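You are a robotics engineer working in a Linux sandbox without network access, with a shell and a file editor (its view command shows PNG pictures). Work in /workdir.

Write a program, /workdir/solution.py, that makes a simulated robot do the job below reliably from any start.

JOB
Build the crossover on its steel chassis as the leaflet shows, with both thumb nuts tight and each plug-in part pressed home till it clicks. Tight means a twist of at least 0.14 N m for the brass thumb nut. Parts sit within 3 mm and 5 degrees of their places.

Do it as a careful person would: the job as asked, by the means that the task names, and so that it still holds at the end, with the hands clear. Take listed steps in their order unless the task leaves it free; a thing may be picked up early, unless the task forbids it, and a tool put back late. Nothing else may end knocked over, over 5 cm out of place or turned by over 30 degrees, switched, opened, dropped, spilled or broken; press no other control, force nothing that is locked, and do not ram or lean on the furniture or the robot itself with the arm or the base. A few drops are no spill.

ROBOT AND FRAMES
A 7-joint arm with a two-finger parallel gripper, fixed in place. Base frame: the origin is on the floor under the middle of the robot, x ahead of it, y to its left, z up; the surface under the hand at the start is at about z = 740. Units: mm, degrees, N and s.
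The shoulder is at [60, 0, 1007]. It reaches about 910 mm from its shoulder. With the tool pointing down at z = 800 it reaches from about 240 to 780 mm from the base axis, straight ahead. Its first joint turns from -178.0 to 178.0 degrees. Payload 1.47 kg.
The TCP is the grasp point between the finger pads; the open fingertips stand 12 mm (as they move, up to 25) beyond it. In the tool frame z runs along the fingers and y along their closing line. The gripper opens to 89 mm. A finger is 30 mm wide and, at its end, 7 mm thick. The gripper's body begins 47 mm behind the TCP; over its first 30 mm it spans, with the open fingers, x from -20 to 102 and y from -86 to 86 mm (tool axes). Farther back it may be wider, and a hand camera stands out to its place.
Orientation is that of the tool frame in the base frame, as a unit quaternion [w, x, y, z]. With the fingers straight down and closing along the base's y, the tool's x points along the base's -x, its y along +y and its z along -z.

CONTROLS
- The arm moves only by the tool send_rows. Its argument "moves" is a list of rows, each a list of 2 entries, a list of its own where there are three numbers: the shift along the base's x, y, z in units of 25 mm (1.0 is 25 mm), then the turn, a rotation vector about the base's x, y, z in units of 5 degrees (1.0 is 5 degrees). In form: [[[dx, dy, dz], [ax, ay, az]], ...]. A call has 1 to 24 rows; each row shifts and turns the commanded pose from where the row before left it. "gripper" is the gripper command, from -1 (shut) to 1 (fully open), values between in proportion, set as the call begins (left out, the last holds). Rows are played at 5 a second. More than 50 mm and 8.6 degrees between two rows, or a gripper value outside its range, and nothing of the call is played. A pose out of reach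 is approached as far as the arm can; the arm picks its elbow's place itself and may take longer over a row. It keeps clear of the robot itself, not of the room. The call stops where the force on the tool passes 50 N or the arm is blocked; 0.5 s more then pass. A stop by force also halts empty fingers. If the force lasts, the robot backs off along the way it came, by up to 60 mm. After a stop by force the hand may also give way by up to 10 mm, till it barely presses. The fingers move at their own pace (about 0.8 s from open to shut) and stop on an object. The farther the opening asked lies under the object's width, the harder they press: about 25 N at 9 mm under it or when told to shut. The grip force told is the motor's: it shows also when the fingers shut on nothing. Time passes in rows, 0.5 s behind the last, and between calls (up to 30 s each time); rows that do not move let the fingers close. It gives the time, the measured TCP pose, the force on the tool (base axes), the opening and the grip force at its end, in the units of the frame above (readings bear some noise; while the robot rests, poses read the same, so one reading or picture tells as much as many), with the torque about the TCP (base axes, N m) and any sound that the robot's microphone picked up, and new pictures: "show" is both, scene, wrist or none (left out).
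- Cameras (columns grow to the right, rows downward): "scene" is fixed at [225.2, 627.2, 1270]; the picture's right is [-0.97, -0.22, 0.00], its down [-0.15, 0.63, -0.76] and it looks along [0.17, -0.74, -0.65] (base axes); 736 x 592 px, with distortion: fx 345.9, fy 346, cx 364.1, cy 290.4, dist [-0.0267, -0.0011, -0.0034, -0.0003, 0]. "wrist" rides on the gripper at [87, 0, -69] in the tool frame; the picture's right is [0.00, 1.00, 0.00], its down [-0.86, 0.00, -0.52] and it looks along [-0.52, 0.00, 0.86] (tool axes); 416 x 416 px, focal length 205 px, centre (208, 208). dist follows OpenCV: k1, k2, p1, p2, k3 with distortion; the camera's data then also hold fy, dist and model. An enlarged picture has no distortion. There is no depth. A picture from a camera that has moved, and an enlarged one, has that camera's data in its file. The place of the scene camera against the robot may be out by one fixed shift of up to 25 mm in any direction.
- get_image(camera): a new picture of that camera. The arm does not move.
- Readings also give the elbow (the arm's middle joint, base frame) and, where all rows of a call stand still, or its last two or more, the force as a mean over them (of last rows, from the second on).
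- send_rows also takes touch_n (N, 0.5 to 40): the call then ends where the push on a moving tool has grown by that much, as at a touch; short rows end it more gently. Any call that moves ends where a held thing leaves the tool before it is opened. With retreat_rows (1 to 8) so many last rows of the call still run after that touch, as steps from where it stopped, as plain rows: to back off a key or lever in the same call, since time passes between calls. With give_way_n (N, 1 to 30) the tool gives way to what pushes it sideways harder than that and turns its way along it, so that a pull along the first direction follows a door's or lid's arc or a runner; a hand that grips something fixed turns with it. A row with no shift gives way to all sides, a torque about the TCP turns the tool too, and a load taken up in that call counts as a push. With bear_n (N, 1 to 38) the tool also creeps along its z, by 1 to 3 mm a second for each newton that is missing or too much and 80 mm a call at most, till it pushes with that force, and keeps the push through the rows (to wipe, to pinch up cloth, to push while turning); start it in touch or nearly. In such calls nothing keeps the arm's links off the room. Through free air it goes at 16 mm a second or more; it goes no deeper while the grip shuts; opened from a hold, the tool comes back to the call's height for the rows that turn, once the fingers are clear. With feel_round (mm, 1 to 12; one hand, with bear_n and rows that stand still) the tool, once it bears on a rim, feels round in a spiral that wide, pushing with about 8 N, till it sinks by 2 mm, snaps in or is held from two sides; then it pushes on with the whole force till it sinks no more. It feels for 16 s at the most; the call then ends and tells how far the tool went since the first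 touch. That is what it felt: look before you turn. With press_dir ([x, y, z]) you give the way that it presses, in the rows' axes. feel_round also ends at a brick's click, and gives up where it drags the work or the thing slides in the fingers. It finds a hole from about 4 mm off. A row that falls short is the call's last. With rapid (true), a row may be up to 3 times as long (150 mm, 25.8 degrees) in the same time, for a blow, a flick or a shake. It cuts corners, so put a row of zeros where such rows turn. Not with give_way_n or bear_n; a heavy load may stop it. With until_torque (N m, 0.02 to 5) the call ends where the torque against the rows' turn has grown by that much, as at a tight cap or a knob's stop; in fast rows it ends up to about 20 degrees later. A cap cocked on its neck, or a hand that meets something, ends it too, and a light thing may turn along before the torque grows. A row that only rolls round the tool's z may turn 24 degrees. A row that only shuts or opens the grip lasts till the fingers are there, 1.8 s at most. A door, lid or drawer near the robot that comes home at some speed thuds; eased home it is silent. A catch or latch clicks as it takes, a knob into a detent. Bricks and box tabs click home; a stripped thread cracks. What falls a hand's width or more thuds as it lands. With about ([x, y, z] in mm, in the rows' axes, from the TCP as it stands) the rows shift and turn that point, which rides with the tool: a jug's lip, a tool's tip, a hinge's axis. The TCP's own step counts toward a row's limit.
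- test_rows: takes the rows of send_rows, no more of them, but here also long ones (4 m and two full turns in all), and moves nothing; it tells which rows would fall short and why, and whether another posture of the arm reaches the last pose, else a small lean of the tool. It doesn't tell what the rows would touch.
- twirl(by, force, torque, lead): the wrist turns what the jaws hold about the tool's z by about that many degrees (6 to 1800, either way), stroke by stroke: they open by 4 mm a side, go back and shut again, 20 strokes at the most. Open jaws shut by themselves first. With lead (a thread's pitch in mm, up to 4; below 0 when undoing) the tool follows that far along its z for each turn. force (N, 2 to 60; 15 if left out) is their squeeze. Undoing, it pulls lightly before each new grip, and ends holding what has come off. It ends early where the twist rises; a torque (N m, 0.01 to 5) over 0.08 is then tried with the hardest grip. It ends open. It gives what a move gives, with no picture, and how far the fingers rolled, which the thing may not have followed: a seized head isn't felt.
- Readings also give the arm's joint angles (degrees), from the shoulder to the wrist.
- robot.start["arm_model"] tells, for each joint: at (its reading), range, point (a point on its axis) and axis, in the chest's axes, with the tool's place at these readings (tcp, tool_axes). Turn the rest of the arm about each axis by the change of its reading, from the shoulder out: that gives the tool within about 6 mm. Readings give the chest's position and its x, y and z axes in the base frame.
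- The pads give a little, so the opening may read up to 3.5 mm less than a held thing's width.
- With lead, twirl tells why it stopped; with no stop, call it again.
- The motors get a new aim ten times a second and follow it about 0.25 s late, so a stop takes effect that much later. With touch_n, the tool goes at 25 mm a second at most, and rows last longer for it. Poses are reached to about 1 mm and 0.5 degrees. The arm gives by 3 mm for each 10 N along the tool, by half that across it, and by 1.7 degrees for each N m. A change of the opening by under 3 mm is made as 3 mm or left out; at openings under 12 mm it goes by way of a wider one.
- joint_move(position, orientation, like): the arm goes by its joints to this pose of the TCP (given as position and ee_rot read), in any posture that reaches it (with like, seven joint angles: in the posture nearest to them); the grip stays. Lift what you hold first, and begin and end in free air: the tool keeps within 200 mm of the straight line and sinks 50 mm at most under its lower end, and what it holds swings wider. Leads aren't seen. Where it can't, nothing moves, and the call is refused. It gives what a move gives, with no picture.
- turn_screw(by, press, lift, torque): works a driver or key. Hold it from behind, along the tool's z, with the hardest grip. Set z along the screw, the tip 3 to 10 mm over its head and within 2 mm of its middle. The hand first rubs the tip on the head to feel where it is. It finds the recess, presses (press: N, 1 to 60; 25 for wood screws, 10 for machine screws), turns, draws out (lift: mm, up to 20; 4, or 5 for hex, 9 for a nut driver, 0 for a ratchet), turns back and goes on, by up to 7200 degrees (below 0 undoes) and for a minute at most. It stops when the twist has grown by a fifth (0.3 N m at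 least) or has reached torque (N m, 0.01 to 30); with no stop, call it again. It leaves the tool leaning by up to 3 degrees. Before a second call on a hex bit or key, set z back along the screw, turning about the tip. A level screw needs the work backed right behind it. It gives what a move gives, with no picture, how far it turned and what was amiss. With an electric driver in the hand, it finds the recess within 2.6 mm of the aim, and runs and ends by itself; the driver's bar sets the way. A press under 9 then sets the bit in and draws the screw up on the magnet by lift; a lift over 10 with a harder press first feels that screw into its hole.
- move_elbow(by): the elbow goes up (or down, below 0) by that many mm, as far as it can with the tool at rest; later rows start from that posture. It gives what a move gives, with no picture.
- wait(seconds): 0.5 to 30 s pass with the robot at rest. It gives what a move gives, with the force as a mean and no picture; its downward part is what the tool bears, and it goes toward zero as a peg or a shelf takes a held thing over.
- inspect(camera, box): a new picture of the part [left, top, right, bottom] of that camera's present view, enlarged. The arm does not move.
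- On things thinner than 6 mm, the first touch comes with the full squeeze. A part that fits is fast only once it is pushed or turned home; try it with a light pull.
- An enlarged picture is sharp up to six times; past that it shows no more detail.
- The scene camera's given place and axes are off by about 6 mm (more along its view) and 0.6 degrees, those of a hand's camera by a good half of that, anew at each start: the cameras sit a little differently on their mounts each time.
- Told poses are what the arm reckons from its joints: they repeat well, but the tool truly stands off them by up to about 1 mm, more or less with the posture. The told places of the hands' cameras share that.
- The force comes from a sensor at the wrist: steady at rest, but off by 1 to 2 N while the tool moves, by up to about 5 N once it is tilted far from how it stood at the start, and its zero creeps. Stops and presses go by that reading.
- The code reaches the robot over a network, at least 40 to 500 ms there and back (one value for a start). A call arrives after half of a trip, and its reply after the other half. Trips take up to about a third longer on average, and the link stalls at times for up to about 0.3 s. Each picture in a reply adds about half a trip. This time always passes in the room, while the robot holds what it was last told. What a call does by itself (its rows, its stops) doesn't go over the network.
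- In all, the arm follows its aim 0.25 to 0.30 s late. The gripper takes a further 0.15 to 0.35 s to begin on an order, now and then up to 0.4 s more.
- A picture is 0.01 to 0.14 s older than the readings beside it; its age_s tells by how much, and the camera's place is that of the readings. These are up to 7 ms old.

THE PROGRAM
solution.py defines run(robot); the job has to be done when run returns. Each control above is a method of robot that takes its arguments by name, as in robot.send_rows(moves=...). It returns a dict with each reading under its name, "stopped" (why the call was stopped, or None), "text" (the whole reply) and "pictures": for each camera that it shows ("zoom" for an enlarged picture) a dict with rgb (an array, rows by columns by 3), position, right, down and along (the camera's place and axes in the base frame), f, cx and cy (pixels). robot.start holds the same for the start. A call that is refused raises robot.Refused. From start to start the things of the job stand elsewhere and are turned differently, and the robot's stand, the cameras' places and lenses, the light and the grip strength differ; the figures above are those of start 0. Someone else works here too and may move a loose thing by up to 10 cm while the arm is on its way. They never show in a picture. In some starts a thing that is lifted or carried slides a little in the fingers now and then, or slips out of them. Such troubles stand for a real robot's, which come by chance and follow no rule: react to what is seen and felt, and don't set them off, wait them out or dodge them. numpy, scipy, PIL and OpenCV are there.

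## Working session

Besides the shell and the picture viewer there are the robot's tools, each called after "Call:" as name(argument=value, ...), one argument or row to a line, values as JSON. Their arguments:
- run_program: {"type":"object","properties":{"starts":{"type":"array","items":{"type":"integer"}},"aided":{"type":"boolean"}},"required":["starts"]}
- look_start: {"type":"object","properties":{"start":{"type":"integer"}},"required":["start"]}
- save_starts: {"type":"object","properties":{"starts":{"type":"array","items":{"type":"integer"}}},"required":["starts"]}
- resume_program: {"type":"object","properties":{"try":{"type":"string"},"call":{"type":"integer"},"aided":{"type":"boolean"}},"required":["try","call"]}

Start 0 reads:
time: 0.0
position: [391.5, 9.6, 1087.6]
ee_rot: [0.0, 0.0, 1.0, -0.001]
contact_force: [0.0, 0.0, 0.0]
wrist_torque: [0.0, 0.0, 0.0]
grip_width: 88.8
grasp_force: 0.0
joint angles: [76.7, -51.6, -45.1, 120.9, -34.2, 99.0, -141.2]
elbow: [49.0, -210.0, 1218.2]
chest position: [-0.0, 0.1, 1007.2]
chest axes: [[1.0, 0.0004, 0.0], [-0.0004, 1.0, 0.0], [0.0, 0.0, 1.0]]
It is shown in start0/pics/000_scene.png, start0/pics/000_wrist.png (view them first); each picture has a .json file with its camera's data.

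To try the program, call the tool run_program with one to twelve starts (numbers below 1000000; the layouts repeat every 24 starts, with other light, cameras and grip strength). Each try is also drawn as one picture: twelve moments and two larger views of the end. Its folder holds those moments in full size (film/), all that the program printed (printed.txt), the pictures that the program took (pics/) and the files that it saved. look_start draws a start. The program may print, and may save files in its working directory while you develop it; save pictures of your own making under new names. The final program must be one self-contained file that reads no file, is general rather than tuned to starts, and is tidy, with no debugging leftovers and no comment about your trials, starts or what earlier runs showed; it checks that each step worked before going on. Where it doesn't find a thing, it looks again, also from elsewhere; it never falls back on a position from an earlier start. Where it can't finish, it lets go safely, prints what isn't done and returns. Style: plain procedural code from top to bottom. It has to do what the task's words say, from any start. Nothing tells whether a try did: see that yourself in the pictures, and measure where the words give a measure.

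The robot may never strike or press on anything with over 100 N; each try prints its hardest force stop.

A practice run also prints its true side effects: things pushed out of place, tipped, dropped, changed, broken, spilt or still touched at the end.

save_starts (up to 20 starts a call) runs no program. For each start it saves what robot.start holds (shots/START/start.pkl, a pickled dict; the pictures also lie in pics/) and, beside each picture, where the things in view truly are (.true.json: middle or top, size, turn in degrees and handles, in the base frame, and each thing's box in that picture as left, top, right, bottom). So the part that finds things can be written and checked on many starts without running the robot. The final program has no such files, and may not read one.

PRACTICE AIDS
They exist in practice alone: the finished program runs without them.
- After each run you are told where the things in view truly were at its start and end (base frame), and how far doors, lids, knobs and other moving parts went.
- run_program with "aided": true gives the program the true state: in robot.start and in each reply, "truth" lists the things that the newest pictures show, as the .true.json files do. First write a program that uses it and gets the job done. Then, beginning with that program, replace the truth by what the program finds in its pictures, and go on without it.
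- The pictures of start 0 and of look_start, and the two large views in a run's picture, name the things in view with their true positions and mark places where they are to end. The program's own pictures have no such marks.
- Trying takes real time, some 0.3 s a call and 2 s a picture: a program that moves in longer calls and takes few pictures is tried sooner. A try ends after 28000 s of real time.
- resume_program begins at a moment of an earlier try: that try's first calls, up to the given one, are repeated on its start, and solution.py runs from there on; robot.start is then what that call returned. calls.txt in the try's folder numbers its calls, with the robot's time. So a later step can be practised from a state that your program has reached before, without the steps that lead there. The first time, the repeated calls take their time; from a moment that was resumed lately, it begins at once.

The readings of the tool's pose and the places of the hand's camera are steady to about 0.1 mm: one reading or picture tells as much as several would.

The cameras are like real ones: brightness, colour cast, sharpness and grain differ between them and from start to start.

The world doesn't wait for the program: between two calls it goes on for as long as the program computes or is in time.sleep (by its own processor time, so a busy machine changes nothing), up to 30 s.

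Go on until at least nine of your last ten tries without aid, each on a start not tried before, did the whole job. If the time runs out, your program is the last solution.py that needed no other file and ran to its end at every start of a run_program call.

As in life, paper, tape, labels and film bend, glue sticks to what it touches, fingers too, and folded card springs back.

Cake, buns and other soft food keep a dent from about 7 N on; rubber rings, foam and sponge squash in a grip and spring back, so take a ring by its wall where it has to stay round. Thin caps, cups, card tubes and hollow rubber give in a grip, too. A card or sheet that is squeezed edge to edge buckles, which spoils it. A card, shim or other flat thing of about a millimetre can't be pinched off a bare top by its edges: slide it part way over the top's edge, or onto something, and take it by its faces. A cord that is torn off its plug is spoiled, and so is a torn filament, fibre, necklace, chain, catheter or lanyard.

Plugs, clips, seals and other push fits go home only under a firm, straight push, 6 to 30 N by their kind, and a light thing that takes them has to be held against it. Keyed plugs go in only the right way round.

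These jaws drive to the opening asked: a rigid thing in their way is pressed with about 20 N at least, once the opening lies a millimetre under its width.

```bash
cd /workdir; ls -laR . | head -50; cat start0/pics/*.json; nproc; free -g
```

```text
.:
total 16
drwxr-xr-x  4 agent agent 4096 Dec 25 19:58 .
drwxr-xr-x 22 root  root  4096 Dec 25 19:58 ..
drwxr-xr-x  2 agent agent 4096 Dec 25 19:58 pics
drwxr-xr-x  3 agent agent 4096 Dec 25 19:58 start0

./pics:
total 8
drwxr-xr-x 2 agent agent 4096 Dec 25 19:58 .
drwxr-xr-x 4 agent agent 4096 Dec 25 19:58 ..

./start0:
total 12
drwxr-xr-x 3 agent agent 4096 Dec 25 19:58 .
drwxr-xr-x 4 agent agent 4096 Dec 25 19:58 ..
drwxr-xr-x 2 agent agent 4096 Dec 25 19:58 pics

./start0/pics:
total 956
drwxr-xr-x 2 agent agent   4096 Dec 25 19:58 .
drwxr-xr-x 3 agent agent   4096 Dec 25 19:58 ..
-rw-r--r-- 1 agent agent    276 Jan  1  1970 000_scene.json
-rw-r--r-- 1 agent agent 678670 Jan  1  1970 000_scene.png
-rw-r--r-- 1 agent agent    194 Jan  1  1970 000_wrist.json
-rw-r--r-- 1 agent agent 279165 Jan  1  1970 000_wrist.png
{"position": [225.2, 627.2, 1270.0], "right": [-0.9744, -0.2248, 0.0], "down": [-0.146, 0.6328, -0.7605], "along": [0.1709, -0.741, -0.6494], "f": 345.9, "cx": 364.1, "cy": 290.4, "fy": 346.0, "dist": [-0.0267, -0.0011, -0.0034, -0.0003, 0], "model": "radial", "age_s": 0.033}{"position": [304.3, 10.3, 1157.2], "right": [-0.0004, 1.0, -0.0006], "down": [0.8565, 0.0007, 0.5161], "along": [0.5161, -0.0003, -0.8565], "f": 205.1, "cx": 208.0, "cy": 208.0, "age_s": 0.045}2
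               total        used        free      shared  buff/cache   available
Mem:               3           0           3           0           0           3
Swap:              0           0           0
```

View /workdir/start0/pics/000_scene.png

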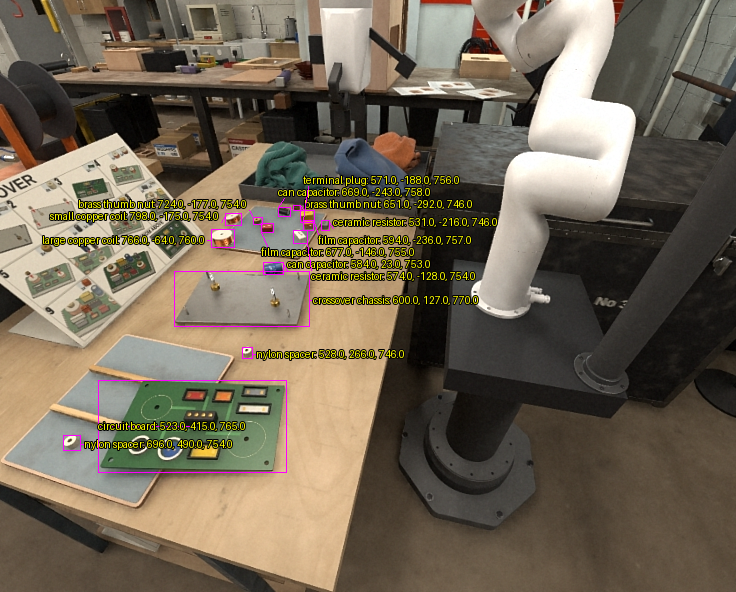

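View /workdir/start0/pics/000_wrist.png

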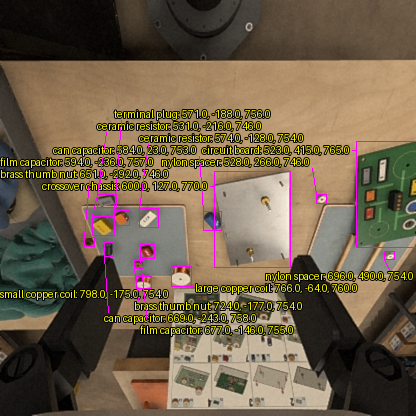

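Call:
save_starts(
  starts=[0,1,2,3,4,5,6,7,8,9,10,11,12,13,14,15,16,17,18,19],
)

```text
shots/0: start.pkl, pics/000_scene.true.json, pics/000_wrist.true.json
shots/1: start.pkl, pics/000_scene.true.json, pics/000_wrist.true.json
shots/2: start.pkl, pics/000_scene.true.json, pics/000_wrist.true.json
shots/3: start.pkl, pics/000_scene.true.json, pics/000_wrist.true.json
shots/4: start.pkl, pics/000_scene.true.json, pics/000_wrist.true.json
shots/5: start.pkl, pics/000_scene.true.json, pics/000_wrist.true.json
shots/6: start.pkl, pics/000_scene.true.json, pics/000_wrist.true.json
shots/7: start.pkl, pics/000_scene.true.json, pics/000_wrist.true.json
shots/8: start.pkl, pics/000_scene.true.json, pics/000_wrist.true.json
shots/9: start.pkl, pics/000_scene.true.json, pics/000_wrist.true.json
shots/10: start.pkl, pics/000_scene.true.json, pics/000_wrist.true.json
shots/11: start.pkl, pics/000_scene.true.json, pics/000_wrist.true.json
shots/12: start.pkl, pics/000_scene.true.json, pics/000_wrist.true.json
shots/13: start.pkl, pics/000_scene.true.json, pics/000_wrist.true.json
shots/14: start.pkl, pics/000_scene.true.json, pics/000_wrist.true.json
shots/15: start.pkl, pics/000_scene.true.json, pics/000_wrist.true.json
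shots/16: start.pkl, pics/000_scene.true.json, pics/000_wrist.true.json
shots/17: start.pkl, pics/000_scene.true.json, pics/000_wrist.true.json
shots/18: start.pkl, pics/000_scene.true.json, pics/000_wrist.true.json
shots/19: start.pkl, pics/000_scene.true.json, pics/000_wrist.true.json
```

```bash
cd /workdir; cat > solution.py <<'EOF'
import numpy as np
def run(robot):
    s=robot.start
    for k,v in s.items():
        if k!='pictures': print(k,v)
    r=robot.inspect(camera='wrist',box=[160,280,340,416])
    print(r['text'])
    r=robot.inspect(camera='scene',box=[0,130,210,350])
    r=robot.inspect(camera='scene',box=[90,370,300,480])
    r=robot.inspect(camera='scene',box=[200,190,340,280])
    r=robot.inspect(camera='scene',box=[170,250,320,340])
    r=robot.inspect(camera='wrist',box=[70,180,200,300])
    print({k:v for k,v in r['pictures']['zoom'].items() if k!='rgb'}, r['pictures']['zoom']['rgb'].shape)
EOF
```

```text
(no output)
```

Call:
run_program(
  starts=[0],
  aided=true,
)

```text
start 0: the program ran to its end; ended at 3 s after 6 calls; force stops 0; side effects: none; picture: runs/002_start0/film.png
truly, at the start (base frame, mm): crossover chassis middle [600.0, 127.0, 770.0], turned 11.0 degrees; nylon spacer middle [696.0, 490.0, 754.0], turned -6.0 degrees; nylon spacer middle [528.0, 266.0, 746.0], turned -168.0 degrees; circuit board middle [523.0, 415.0, 765.0], turned 16.0 degrees; large copper coil middle [766.0, -64.0, 760.0], turned 43.0 degrees; small copper coil middle [798.0, -175.0, 754.0], turned -166.0 degrees; brass thumb nut middle [724.0, -177.0, 754.0], turned 160.0 degrees; brass thumb nut middle [651.0, -292.0, 746.0], turned -123.0 degrees; can capacitor middle [584.0, 23.0, 753.0], turned -54.0 degrees; can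 capacitor middle [669.0, -243.0, 758.0], turned 76.0 degrees; film capacitor middle [594.0, -236.0, 757.0], turned 30.0 degrees; film capacitor middle [677.0, -146.0, 755.0], turned -161.0 degrees; ceramic resistor middle [574.0, -128.0, 754.0], turned -45.0 degrees; ceramic resistor middle [531.0, -216.0, 746.0], turned 102.0 degrees; terminal plug middle [571.0, -188.0, 756.0], turned -156.0 degrees
truly, at the end (base frame, mm): crossover chassis middle [600.0, 127.0, 770.0], turned 11.0 degrees; nylon spacer middle [696.0, 490.0, 754.0], turned -6.0 degrees; nylon spacer middle [528.0, 266.0, 746.0], turned -168.0 degrees; circuit board middle [523.0, 415.0, 765.0], turned 16.0 degrees; large copper coil middle [766.0, -64.0, 760.0], turned 43.0 degrees; small copper coil middle [798.0, -175.0, 754.0], turned -166.0 degrees; brass thumb nut middle [724.0, -177.0, 754.0], turned 160.0 degrees; brass thumb nut middle [651.0, -292.0, 746.0], turned -123.0 degrees; can capacitor middle [584.0, 23.0, 753.0], turned -54.0 degrees; can capacitor middle [669.0, -243.0, 758.0], turned 76.0 degrees; film capacitor middle [594.0, -236.0, 757.0], turned 30.0 degrees; film capacitor middle [677.0, -146.0, 755.0], turned -161.0 degrees; ceramic resistor middle [574.0, -128.0, 754.0], turned -45.0 degrees; ceramic resistor middle [531.0, -216.0, 746.0], turned 102.0 degrees; terminal plug middle [571.0, -188.0, 756.0], turned -156.0 degrees
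': [748.0, 772.0]}, {'name': 'small copper coil', 'centre': [798.0, -175.0, 754.0], 'size': [40.0, 40.0, 19.0], 'yaw': -166.0, 'tilt': 15, 'foot_top_z': [739.0, 770.0]}, {'name': 'brass thumb nut', 'centre': [724.0, -177.0, 754.0], 'size': [22.0, 22.0, 13.0], 'yaw': 160.0, 'tilt': 0, 'foot_top_z': [748.0, 761.0]}, {'name': 'brass thumb nut', 'centre': [651.0, -292.0, 746.0], 'size': [22.0, 22.0, 13.0], 'yaw': -123.0, 'tilt': 0, 'foot_top_z': [740.0, 753.0]}, {'name': 'can capacitor', 'centre': [584.0, 23.0, 753.0], 'size': [26.0, 26.0, 40.0], 'yaw': -54.0, 'tilt': 90, 'foot_top_z': [737.0, 769.0]}, {'name': 'can capacitor', 'centre': [669.0, -243.0, 758.0], 'size': [20.0, 20.0, 32.0], 'yaw': 76.0, 'tilt': 90, 'foot_top_z': [746.0, 770.0]}, {'name': 'film capacitor', 'centre': [594.0, -236.0, 757.0], 'size': [36.0, 18.0, 28.0], 'yaw': 30.0, 'tilt': 90, 'foot_top_z': [748.0, 766.0]}, {'name': 'film capacitor', 'centre': [677.0, -146.0, 755.0], 'size': [28.0, 15.0, 24.0], 'yaw': -161.0, 'tilt': 90, 'foot_top_z': [748.0, 763.0]}, {'name': 'ceramic resistor', 'centre': [574.0, -128.0, 754.0], 'size': [46.0, 13.0, 19.0], 'yaw': -45.0, 'tilt': 90, 'foot_top_z': [748.0, 761.0]}, {'name': 'ceramic resistor', 'centre': [531.0, -216.0, 746.0], 'size': [34.0, 13.0, 19.0], 'yaw': 102.0, 'tilt': 90, 'foot_top_z': [740.0, 753.0]}, {'name': 'terminal plug', 'centre': [571.0, -188.0, 756.0], 'size': [24.0, 17.0, 22.0], 'yaw': -156.0, 'tilt': 90, 'foot_top_z': [748.0, 765.0]}]
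arm_model {'at': [76.74, -51.62, -45.1, 120.93, -34.25, 98.98, -141.25], 'range': [[-175.0, 175.0], [-116.0, 118.0], [-175.0, 175.0], [-3.0, 181.0], [-175.0, 175.0], [-95.0, 178.0], [-175.0, 175.0]], 'point': [[60.0, 0.0, 0.0], [60.0, 0.0, 0.0], [7.3, -223.6, 181.9], [48.8, -209.7, 211.0], [332.1, -38.0, 327.5], [332.1, -38.0, 327.5], [391.3, 9.5, 230.5]], 'axis': [[0.0, 0.0, 1.0], [-0.9733, 0.2294, 0.0], [-0.1799, -0.763, 0.6208], [-0.5861, 0.59, 0.5553], [0.7701, 0.6186, 0.1555], [-0.6262, 0.7797, -0.0007], [0.0, -0.001, -1.0]], 'slides': [False, False, False, False, False, False, False], 'tcp': [391.3, 9.3, 80.7], 'tool_axes': [[-1.0, -0.0003, 0.0], [-0.0003, 1.0, -0.001], [0.0, -0.001, -1.0]]}
2.31 times; it has an f, cx and cy of its own
{'position': array([ 304.3,   10.1, 1157.2]), 'right': array([-0.e+00,  1.e+00, -6.e-04]), 'down': array([8.565e-01, 4.000e-04, 5.161e-01]), 'along': array([ 5.161e-01, -5.000e-04, -8.565e-01]), 'f': 656.3, 'cx': 441.6, 'cy': 105.6, 'age_s': 0.037} (416, 416, 3)
```

```bash
cd /workdir; ls -R runs | head -50; cat runs/002_start0/printed.txt | cut -c1-3000; cat shots/0/pics/000_scene.true.json
```

```text
runs:
002_start0

runs/002_start0:
calls.txt
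film
film.png
pics
printed.txt
solution.py

runs/002_start0/film:
00_0s.png
01_0s.png
02_0s.png
03_0s.png
04_0s.png
05_0s.png
06_3s.png
07_3s.png
08_3s.png
09_3s.png
10_3s.png
11_3s.png

runs/002_start0/pics:
000_scene.json
000_scene.png
000_wrist.json
000_wrist.png
001_zoom.json
001_zoom.png
002_zoom.json
002_zoom.png
003_zoom.json
003_zoom.png
004_zoom.json
004_zoom.png
005_zoom.json
005_zoom.png
006_zoom.json
006_zoom.png
stopped None
text time: 0.0
position: [391.5, 9.6, 1087.6]
ee_rot: [0.0, 0.0, 1.0, -0.001]
contact_force: [0.0, 0.0, 0.0]
wrist_torque: [0.0, 0.0, 0.0]
grip_width: 88.8
grasp_force: 0.0
joint angles: [76.7, -51.6, -45.1, 120.9, -34.2, 99.0, -141.2]
elbow: [49.0, -210.0, 1218.2]
chest position: [-0.0, 0.1, 1007.2]
chest axes: [[1.0, 0.0004, 0.0], [-0.0004, 1.0, 0.0], [0.0, 0.0, 1.0]]
time 0.0
position [391.5, 9.6, 1087.6]
ee_rot [0.0, 0.0, 1.0, -0.001]
contact_force [0.0, 0.0, 0.0]
wrist_torque [0.0, 0.0, 0.0]
grip_width 88.8
grasp_force 0.0
joint angles [76.7, -51.6, -45.1, 120.9, -34.2, 99.0, -141.2]
elbow [49.0, -210.0, 1218.2]
chest position [-0.0, 0.1, 1007.2]
chest axes [[1.0, 0.0004, 0.0], [-0.0004, 1.0, 0.0], [0.0, 0.0, 1.0]]
truth [{'name': 'crossover chassis', 'centre': [600.0, 127.0, 770.0], 'size': [250.0, 160.0, 59.0], 'yaw': 11.0, 'tilt': 0, 'foot_top_z': [740.0, 799.0]}, {'name': 'nylon spacer', 'centre': [696.0, 490.0, 754.0], 'size': [16.0, 16.0, 12.0], 'yaw': -6.0, 'tilt': 0, 'foot_top_z': [748.0, 760.0]}, {'name': 'nylon spacer', 'centre': [528.0, 266.0, 746.0], 'size': [16.0, 16.0, 12.0], 'yaw': -168.0, 'tilt': 0, 'foot_top_z': [740.0, 752.0]}, {'name': 'circuit board', 'centre': [523.0, 415.0, 765.0], 'size': [230.0, 140.0, 24.0], 'yaw': 16.0, 'tilt': 7, 'foot_top_z': [740.0, 791.0]}, {'name': 'large copper coil', 'centre': [766.0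, -64.0, 760.0], 'size': [52.0, 52.0, 24.0], 'yaw': 43.0, 'tilt': 0, 'foot_top_z': [748.0, 772.0]}, {'name': 'small copper coil', 'centre': [798.0, -175.0, 754.0], 'size': [40.0, 40.0, 19.0], 'yaw': -166.0, 'tilt': 15, 'foot_top_z': [739.0, 770.0]}, {'name': 'brass thumb nut', 'centre': [724.0, -177.0, 754.0], 'size': [22.0, 22.0, 13.0], 'yaw': 160.0, 'tilt': 0, 'foot_top_z': [748.0, 761.0]}, {'name': 'brass thumb nut', 'centre': [651.0, -292.0, 746.0], 'size': [22.0, 22.0, 13.0], 'yaw': -123.0, 'tilt': 0, 'foot_top_z': [740.0, 753.0]}, {'name': 'can capacitor', 'centre': [584.0, 23.0, 753.0], 'size': [26.0, 26.0, 40.0], 'yaw': -54.0, 'tilt': 90, 'foot_top_z': [737.0, 769.0]}, {'name': 'can capacitor', 'centre': [669.0, -243.0, 758.0], 'size': [20.0, 20.0, 32.0], 'yaw': 76.0, 'tilt': 90, 'foot_top_z': [746.0, 770.0]}, {'name': 'film capacitor', 'centre': [594.0, -236.0, 757.0], 'size': [36.0, 18.0, 28.0], 'yaw': 30.0, 'tilt': 90, 'foot_top_z': [748.0, 766.0]}, {'name': 'film capacitor', 'centre': [677.0, -146.0, 755.0], 'size': [28.0, 15.0, 24.0], 'yaw': -161.0, 'tilt': 90, 'foot_top_z': [748.0, 763.0]}, {'name': 'ceramic resistor', 'centre': [574.0, -128.0, 754.0], 'size': [46.0, 13.0, 19.0], 'yaw': -45.0, 'tilt': 90, 'foot_top_z': [748.0, 761.0]}, {'name': 'ceramic resistor', 'centre': [531.0, -216.0, 746.0], 'size': [34.0, 13.0, 19.0], 'yaw': 102.0, 'tilt': 90, 'foot_top_z': [740.0, 753.0]}, {'name': 'terminal plug', 'centre': [571.0, -188.0, 756.0], 'size': [24.0, 17.0, 22.0], 'yaw': -156.0, 'tilt': 90, 'foot_top_z': [748.0, 765.0]}]
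arm_model {'at': [76.74, -51.62, -45.1, 120.93, -34.25, 98.98, -141.25], 'range': [[-175.0, 175.0], [-116.0, 118.0], [-175.0, 175.0], [-3.0, 181.0], [-175.0, 175.0], [-95.0, 178.0], [-175.0, 175.0]], 'point': [[60.0, 0.0, 0.0], [60.0, 0.0, 0.0], [7.3, -223.6, 181.9], [48.8, -209.7, 211.0], [332.1, -38.0, 327.5], [332.1, -38.0, 327.5], [391.3, 9.5, 230.5]], 'axis': [[0.0, 0.0, 1.0], [-0.9733, 0.2294, 0.0], [-0.1799, -0.763, 0.6208], [-0.5861, 0.59, 0.5553], [0.7701, 0.6186, 0.1555], [-0.6262, 0.7797, -0.0007], [0.0, -0.001, -1.0]], 'slides': [False, False, False, False, False, False, False], 'tcp': [391.3, 9.3, 80.7], 'tool_axes': [[-1.0, -0.0003, 0.0], [-0.0003, 1.0, -0.001], [0.0, -0.001, -1.0]]}
2.31 times; it has an f, cx and cy of its own
{'position': array([ 304.3,   10.1, 1157.2]), 'right': array([-0.e+00,  1.e+00, -6.e-04]), 'down': array([8.565e-01, 4.000e-04, 5.161e-01]), 'along': array([ 5.161e-01, -5.000e-04, -8.565e-01]), 'f': 656.3, 'cx': 441.6, 'cy': 105.6, 'age_s': 0.037} (416, 416, 3)
{"time_s": 0.0, "things": [{"name": "crossover chassis", "centre": [600.0, 127.0, 770.0], "size": [250.0, 160.0, 59.0], "yaw": 11.0, "tilt": 0, "foot_top_z": [740.0, 799.0], "box": [174, 271, 309, 326]}, {"name": "nylon spacer", "centre": [696.0, 490.0, 754.0], "size": [16.0, 16.0, 12.0], "yaw": -6.0, "tilt": 0, "foot_top_z": [748.0, 760.0], "box": [63, 435, 80, 450]}, {"name": "nylon spacer", "centre": [528.0, 266.0, 746.0], "size": [16.0, 16.0, 12.0], "yaw": -168.0, "tilt": 0, "foot_top_z": [740.0, 752.0], "box": [242, 347, 252, 358]}, {"name": "circuit board", "centre": [523.0, 415.0, 765.0], "size": [230.0, 140.0, 24.0], "yaw": 16.0, "tilt": 7, "foot_top_z": [740.0, 791.0], "box": [98, 380, 286, 472]}, {"name": "large copper coil", "centre": [766.0, -64.0, 760.0], "size":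 [52.0, 52.0, 24.0], "yaw": 43.0, "tilt": 0, "foot_top_z": [748.0, 772.0], "box": [211, 229, 234, 247]}, {"name": "small copper coil", "centre": [798.0, -175.0, 754.0], "size": [40.0, 40.0, 19.0], "yaw": -166.0, "tilt": 15, "foot_top_z": [739.0, 770.0], "box": [225, 213, 241, 225]}, {"name": "brass thumb nut", "centre": [724.0, -177.0, 754.0], "size": [22.0, 22.0, 13.0], "yaw": 160.0, "tilt": 0, "foot_top_z": [748.0, 761.0], "box": [253, 217, 262, 224]}, {"name": "brass thumb nut", "centre": [651.0, -292.0, 746.0], "size": [22.0, 22.0, 13.0], "yaw": -123.0, "tilt": 0, "foot_top_z": [740.0, 753.0], "box": [293, 205, 300, 210]}, {"name": "can capacitor", "centre": [584.0, 23.0, 753.0], "size": [26.0, 26.0, 40.0], "yaw": -54.0, "tilt": 90, "foot_top_z": [737.0, 769.0], "box": [263, 262, 283, 274]}, {"name": "can capacitor", "centre": [669.0, -243.0, 758.0], "size": [20.0, 20.0, 32.0], "yaw": 76.0, "tilt": 90, "foot_top_z": [746.0, 770.0], "box": [278, 207, 290, 216]}, {"name": "film capacitor", "centre": [594.0, -236.0, 757.0], "size": [36.0, 18.0, 28.0], "yaw": 30.0, "tilt": 90, "foot_top_z": [748.0, 766.0], "box": [300, 210, 314, 222]}, {"name": "film capacitor", "centre": [677.0, -146.0, 755.0], "size": [28.0, 15.0, 24.0], "yaw": -161.0, "tilt": 90, "foot_top_z": [748.0, 763.0], "box": [261, 223, 273, 232]}, {"name": "ceramic resistor", "centre": [574.0, -128.0, 754.0], "size": [46.0, 13.0, 19.0], "yaw": -45.0, "tilt": 90, "foot_top_z": [748.0, 761.0], "box": [293, 230, 307, 243]}, {"name": "ceramic resistor", "centre": [531.0, -216.0, 746.0], "size": [34.0, 13.0, 19.0], "yaw": 102.0, "tilt": 90, "foot_top_z": [740.0, 753.0], "box": [321, 220, 329, 230]}, {"name": "terminal plug", "centre": [571.0, -188.0, 756.0], "size": [24.0, 17.0, 22.0], "yaw": -156.0, "tilt": 90, "foot_top_z":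 [748.0, 765.0], "box": [303, 220, 313, 230]}]}
```

View /workdir/runs/002_start0/film.png

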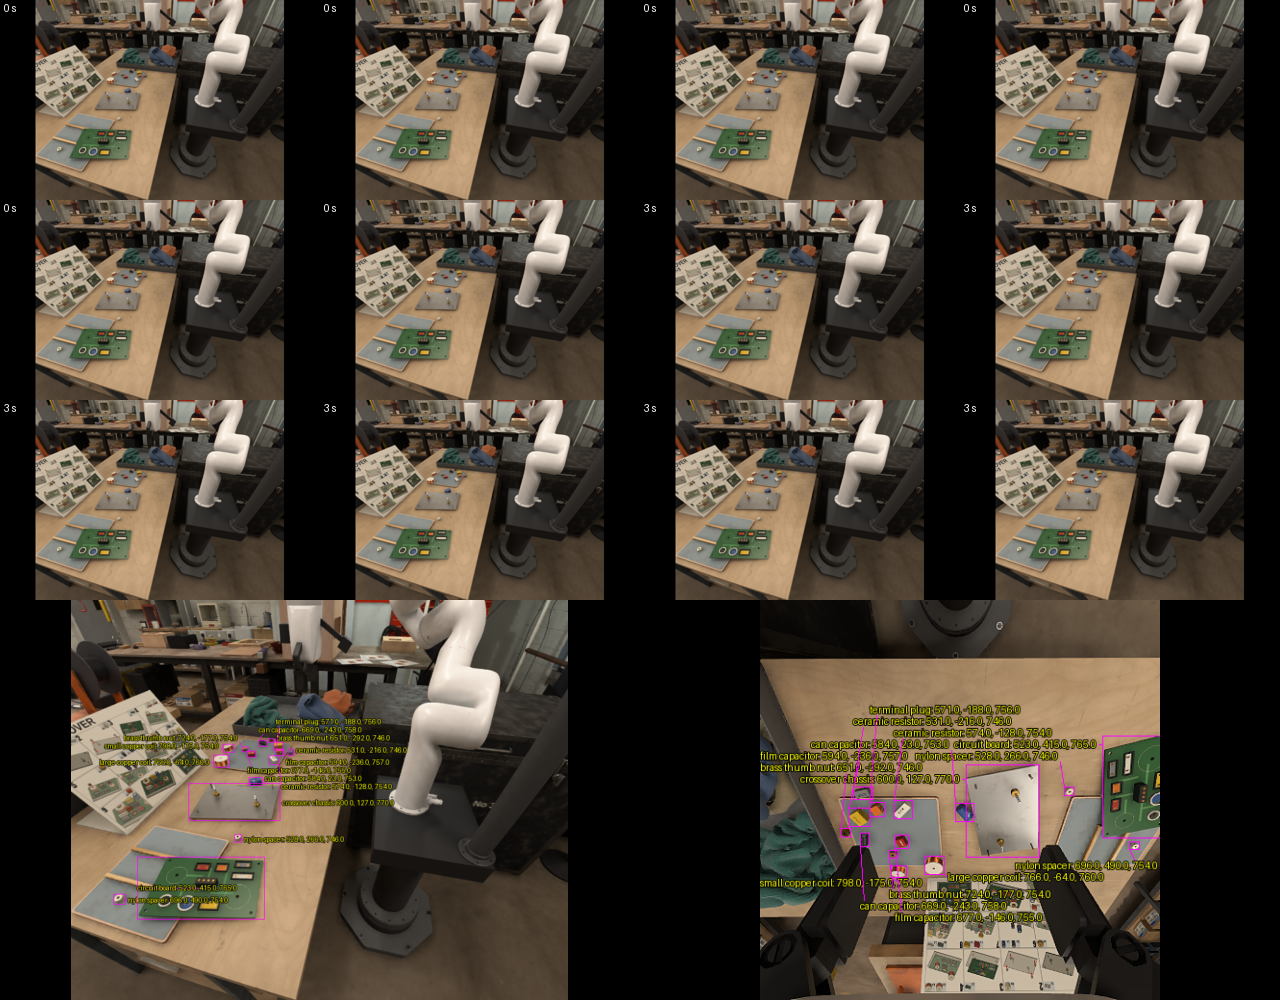

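View /workdir/runs/002_start0/pics/002_zoom.png

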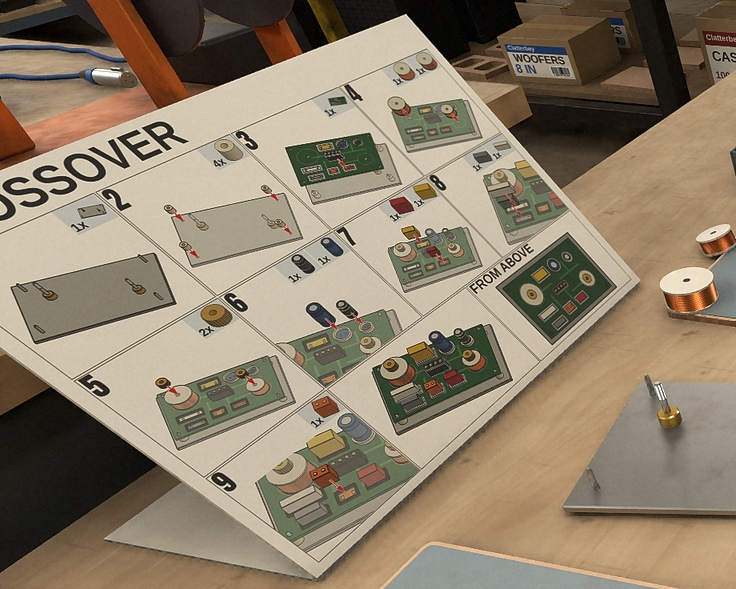

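View /workdir/runs/002_start0/pics/003_zoom.png

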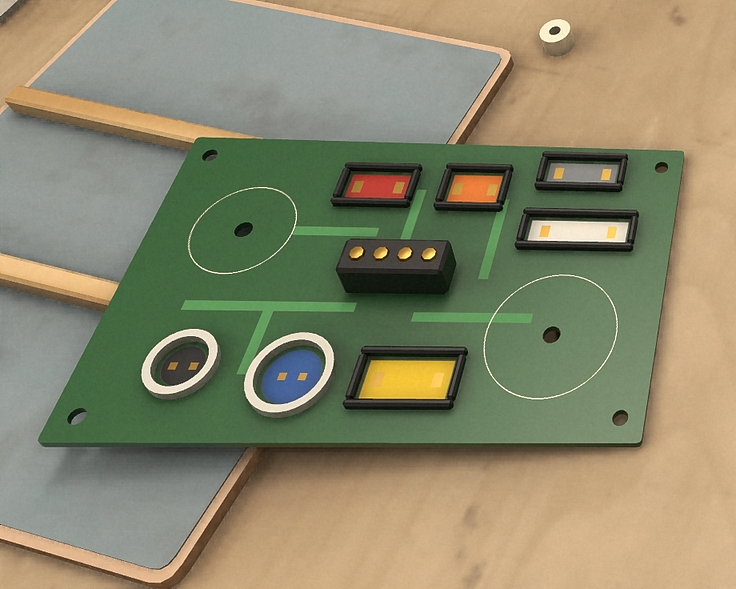

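View /workdir/runs/002_start0/pics/004_zoom.png

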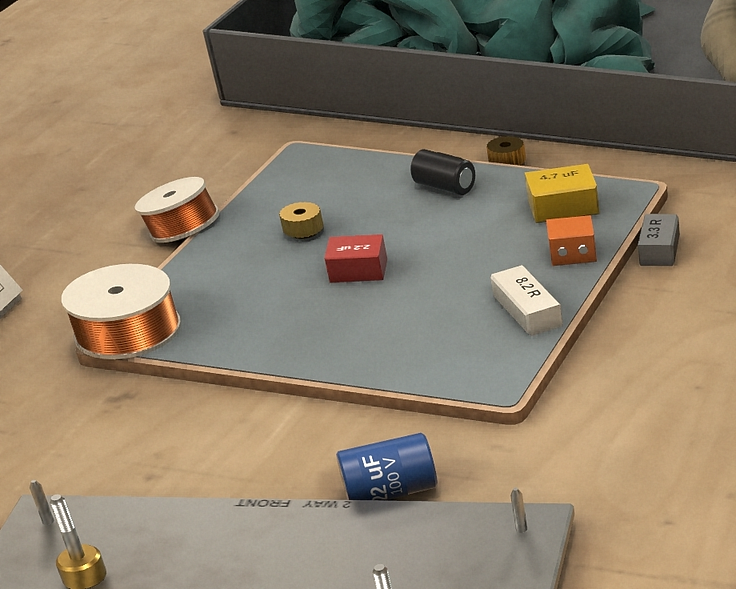

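View /workdir/runs/002_start0/pics/005_zoom.png

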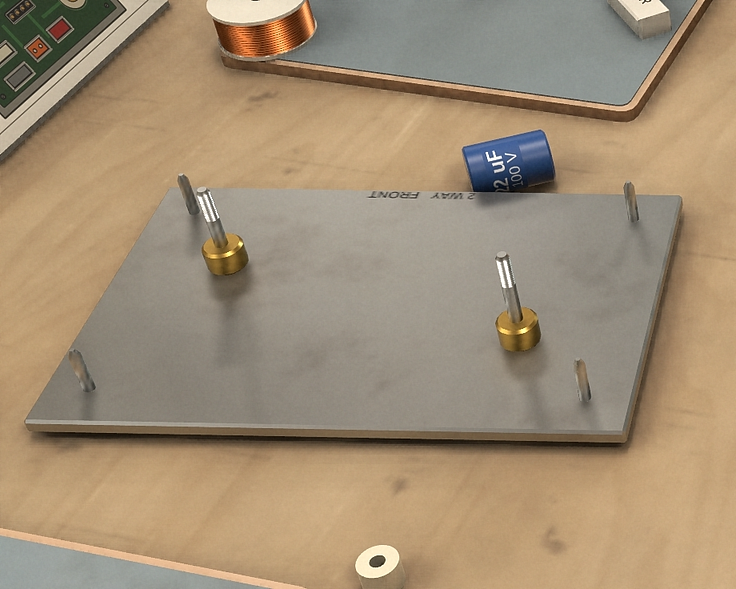

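```bash
cd /workdir; cat > sv.py <<'EOF'
import json,pickle,glob
for s in range(20):
    d={}
    for c in ['scene','wrist']:
        for t in json.load(open(f'shots/{s}/pics/000_{c}.true.json'))['things']:
            d[(t['name'],tuple(t['centre']))]=t
    st=pickle.load(open(f'shots/{s}/start.pkl','rb'))
    print('==',s,st['position'],st['ee_rot'],st['chest position'],st['pictures']['scene']['position'],st['pictures']['scene']['rgb'].shape,st['pictures']['wrist']['rgb'].shape,st['pictures']['wrist']['f'])
    print('; '.join(f"{t['name'].split()[0][:5]}{int(t['size'][0])} {[int(x) for x in t['centre']]} y{int(t['yaw'])} t{t['tilt']}" for t in d.values()))
EOF
python3 sv.py; python3 - <<'EOF'
from PIL import Image
for k in range(0,20,4):
    W=Image.new('RGB',(736*2,592*2))
    for i in range(4):
        import pickle
        st=pickle.load(open(f'/workdir/shots/{k+i}/start.pkl','rb'))
        W.paste(Image.fromarray(st['pictures']['scene']['rgb']),(736*(i%2),592*(i//2)))
    W.save(f'/workdir/pics/m{k}.png')
EOF
```

```text
== 0 [391.5, 9.6, 1087.6] [0.0, 0.0, 1.0, -0.001] [-0.0, 0.1, 1007.2] [ 225.2  627.2 1270. ] (592, 736, 3) (416, 416, 3) 205.1
cross250 [600, 127, 770] y11 t0; nylon16 [696, 490, 754] y-6 t0; nylon16 [528, 266, 746] y-168 t0; circu230 [523, 415, 765] y16 t7; large52 [766, -64, 760] y43 t0; small40 [798, -175, 754] y-166 t15; brass22 [724, -177, 754] y160 t0; brass22 [651, -292, 746] y-123 t0; can26 [584, 23, 753] y-54 t90; can20 [669, -243, 758] y76 t90; film36 [594, -236, 757] y30 t90; film28 [677, -146, 755] y-161 t90; ceram46 [574, -128, 754] y-45 t90; ceram34 [531, -216, 746] y102 t90; termi24 [571, -188, 756] y-156 t90
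== 1 [422.9, 326.0, 1028.7] [0.0, 0.001, 1.0, 0.001] [-0.0, -0.2, 1007.0] [ 221.  -478.5 1427.9] (592, 736, 3) (416, 416, 3) 205.1
cross250 [715, 170, 770] y-90 t0; nylon16 [508, 558, 746] y96 t0; nylon16 [624, 321, 746] y-64 t0; circu230 [565, 402, 768] y-172 t8; large52 [820, -10, 760] y50 t0; small40 [719, -3, 757] y-80 t0; brass22 [786, -183, 754] y85 t0; brass22 [691, -240, 748] y4 t19; can26 [762, -259, 753] y-100 t90; can20 [582, -144, 754] y-149 t109; film36 [728, -97, 757] y144 t90; film28 [677, -101, 755] y-74 t90; ceram46 [576, -59, 751] y-27 t95; ceram34 [733, -192, 754] y-18 t90; termi24 [670, -171, 756] y90 t90; circu260 [715, 460, 750] y-90 t0
== 2 [472.7, 248.6, 1087.0] [0.0, -0.001, 1.0, 0.0] [0.0, 0.0, 1006.8] [  65.6 -631.2 1431.2] (592, 736, 3) (416, 416, 3) 205.1
cross250 [617, 18, 770] y87 t0; nylon16 [500, 254, 746] y76 t0; nylon16 [485, 391, 746] y-169 t0; nylon16 [606, 170, 746] y76 t0; circu230 [620, 294, 772] y164 t0; large52 [754, -198, 760] y-93 t0; small40 [750, -278, 757] y-93 t0; brass22 [785, -365, 754] y65 t0; brass22 [701, -355, 754] y-93 t0; can26 [682, -161, 761] y27 t90; can20 [681, -249, 764] y-93 t0; film36 [644, -283, 757] y-9 t90; film28 [528, -349, 747] y-70 t90; ceram46 [620, -214, 754] y-149 t90; ceram34 [657, -352, 754] y-163 t90; termi24 [542, -233, 748] y113 t90
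== 3 [425.4, -181.7, 1052.1] [0.0, 0.0, 1.0, 0.0] [-0.1, 0.0, 1006.9] [ 393.5  484.7 1424. ] (592, 736, 3) (416, 416, 3) 205.1Traceback (most recent call last):
  File "/workdir/sv.py", line 9, in <module>
    print('; '.join(f"{t['name'].split()[0][:5]}{int(t['size'][0])} {[int(x) for x in t['centre']]} y{int(t['yaw'])} t{t['tilt']}" for t in d.values()))
          ~~~~~~~~~^^^^^^^^^^^^^^^^^^^^^^^^^^^^^^^^^^^^^^^^^^^^^^^^^^^^^^^^^^^^^^^^^^^^^^^^^^^^^^^^^^^^^^^^^^^^^^^^^^^^^^^^^^^^^^^^^^^^^^^^^^^^^^^^^^^^
  File "/workdir/sv.py", line 9, in <genexpr>
    print('; '.join(f"{t['name'].split()[0][:5]}{int(t['size'][0])} {[int(x) for x in t['centre']]} y{int(t['yaw'])} t{t['tilt']}" for t in d.values()))
                                                     ~^^^^^^^^
KeyError: 'size'
```

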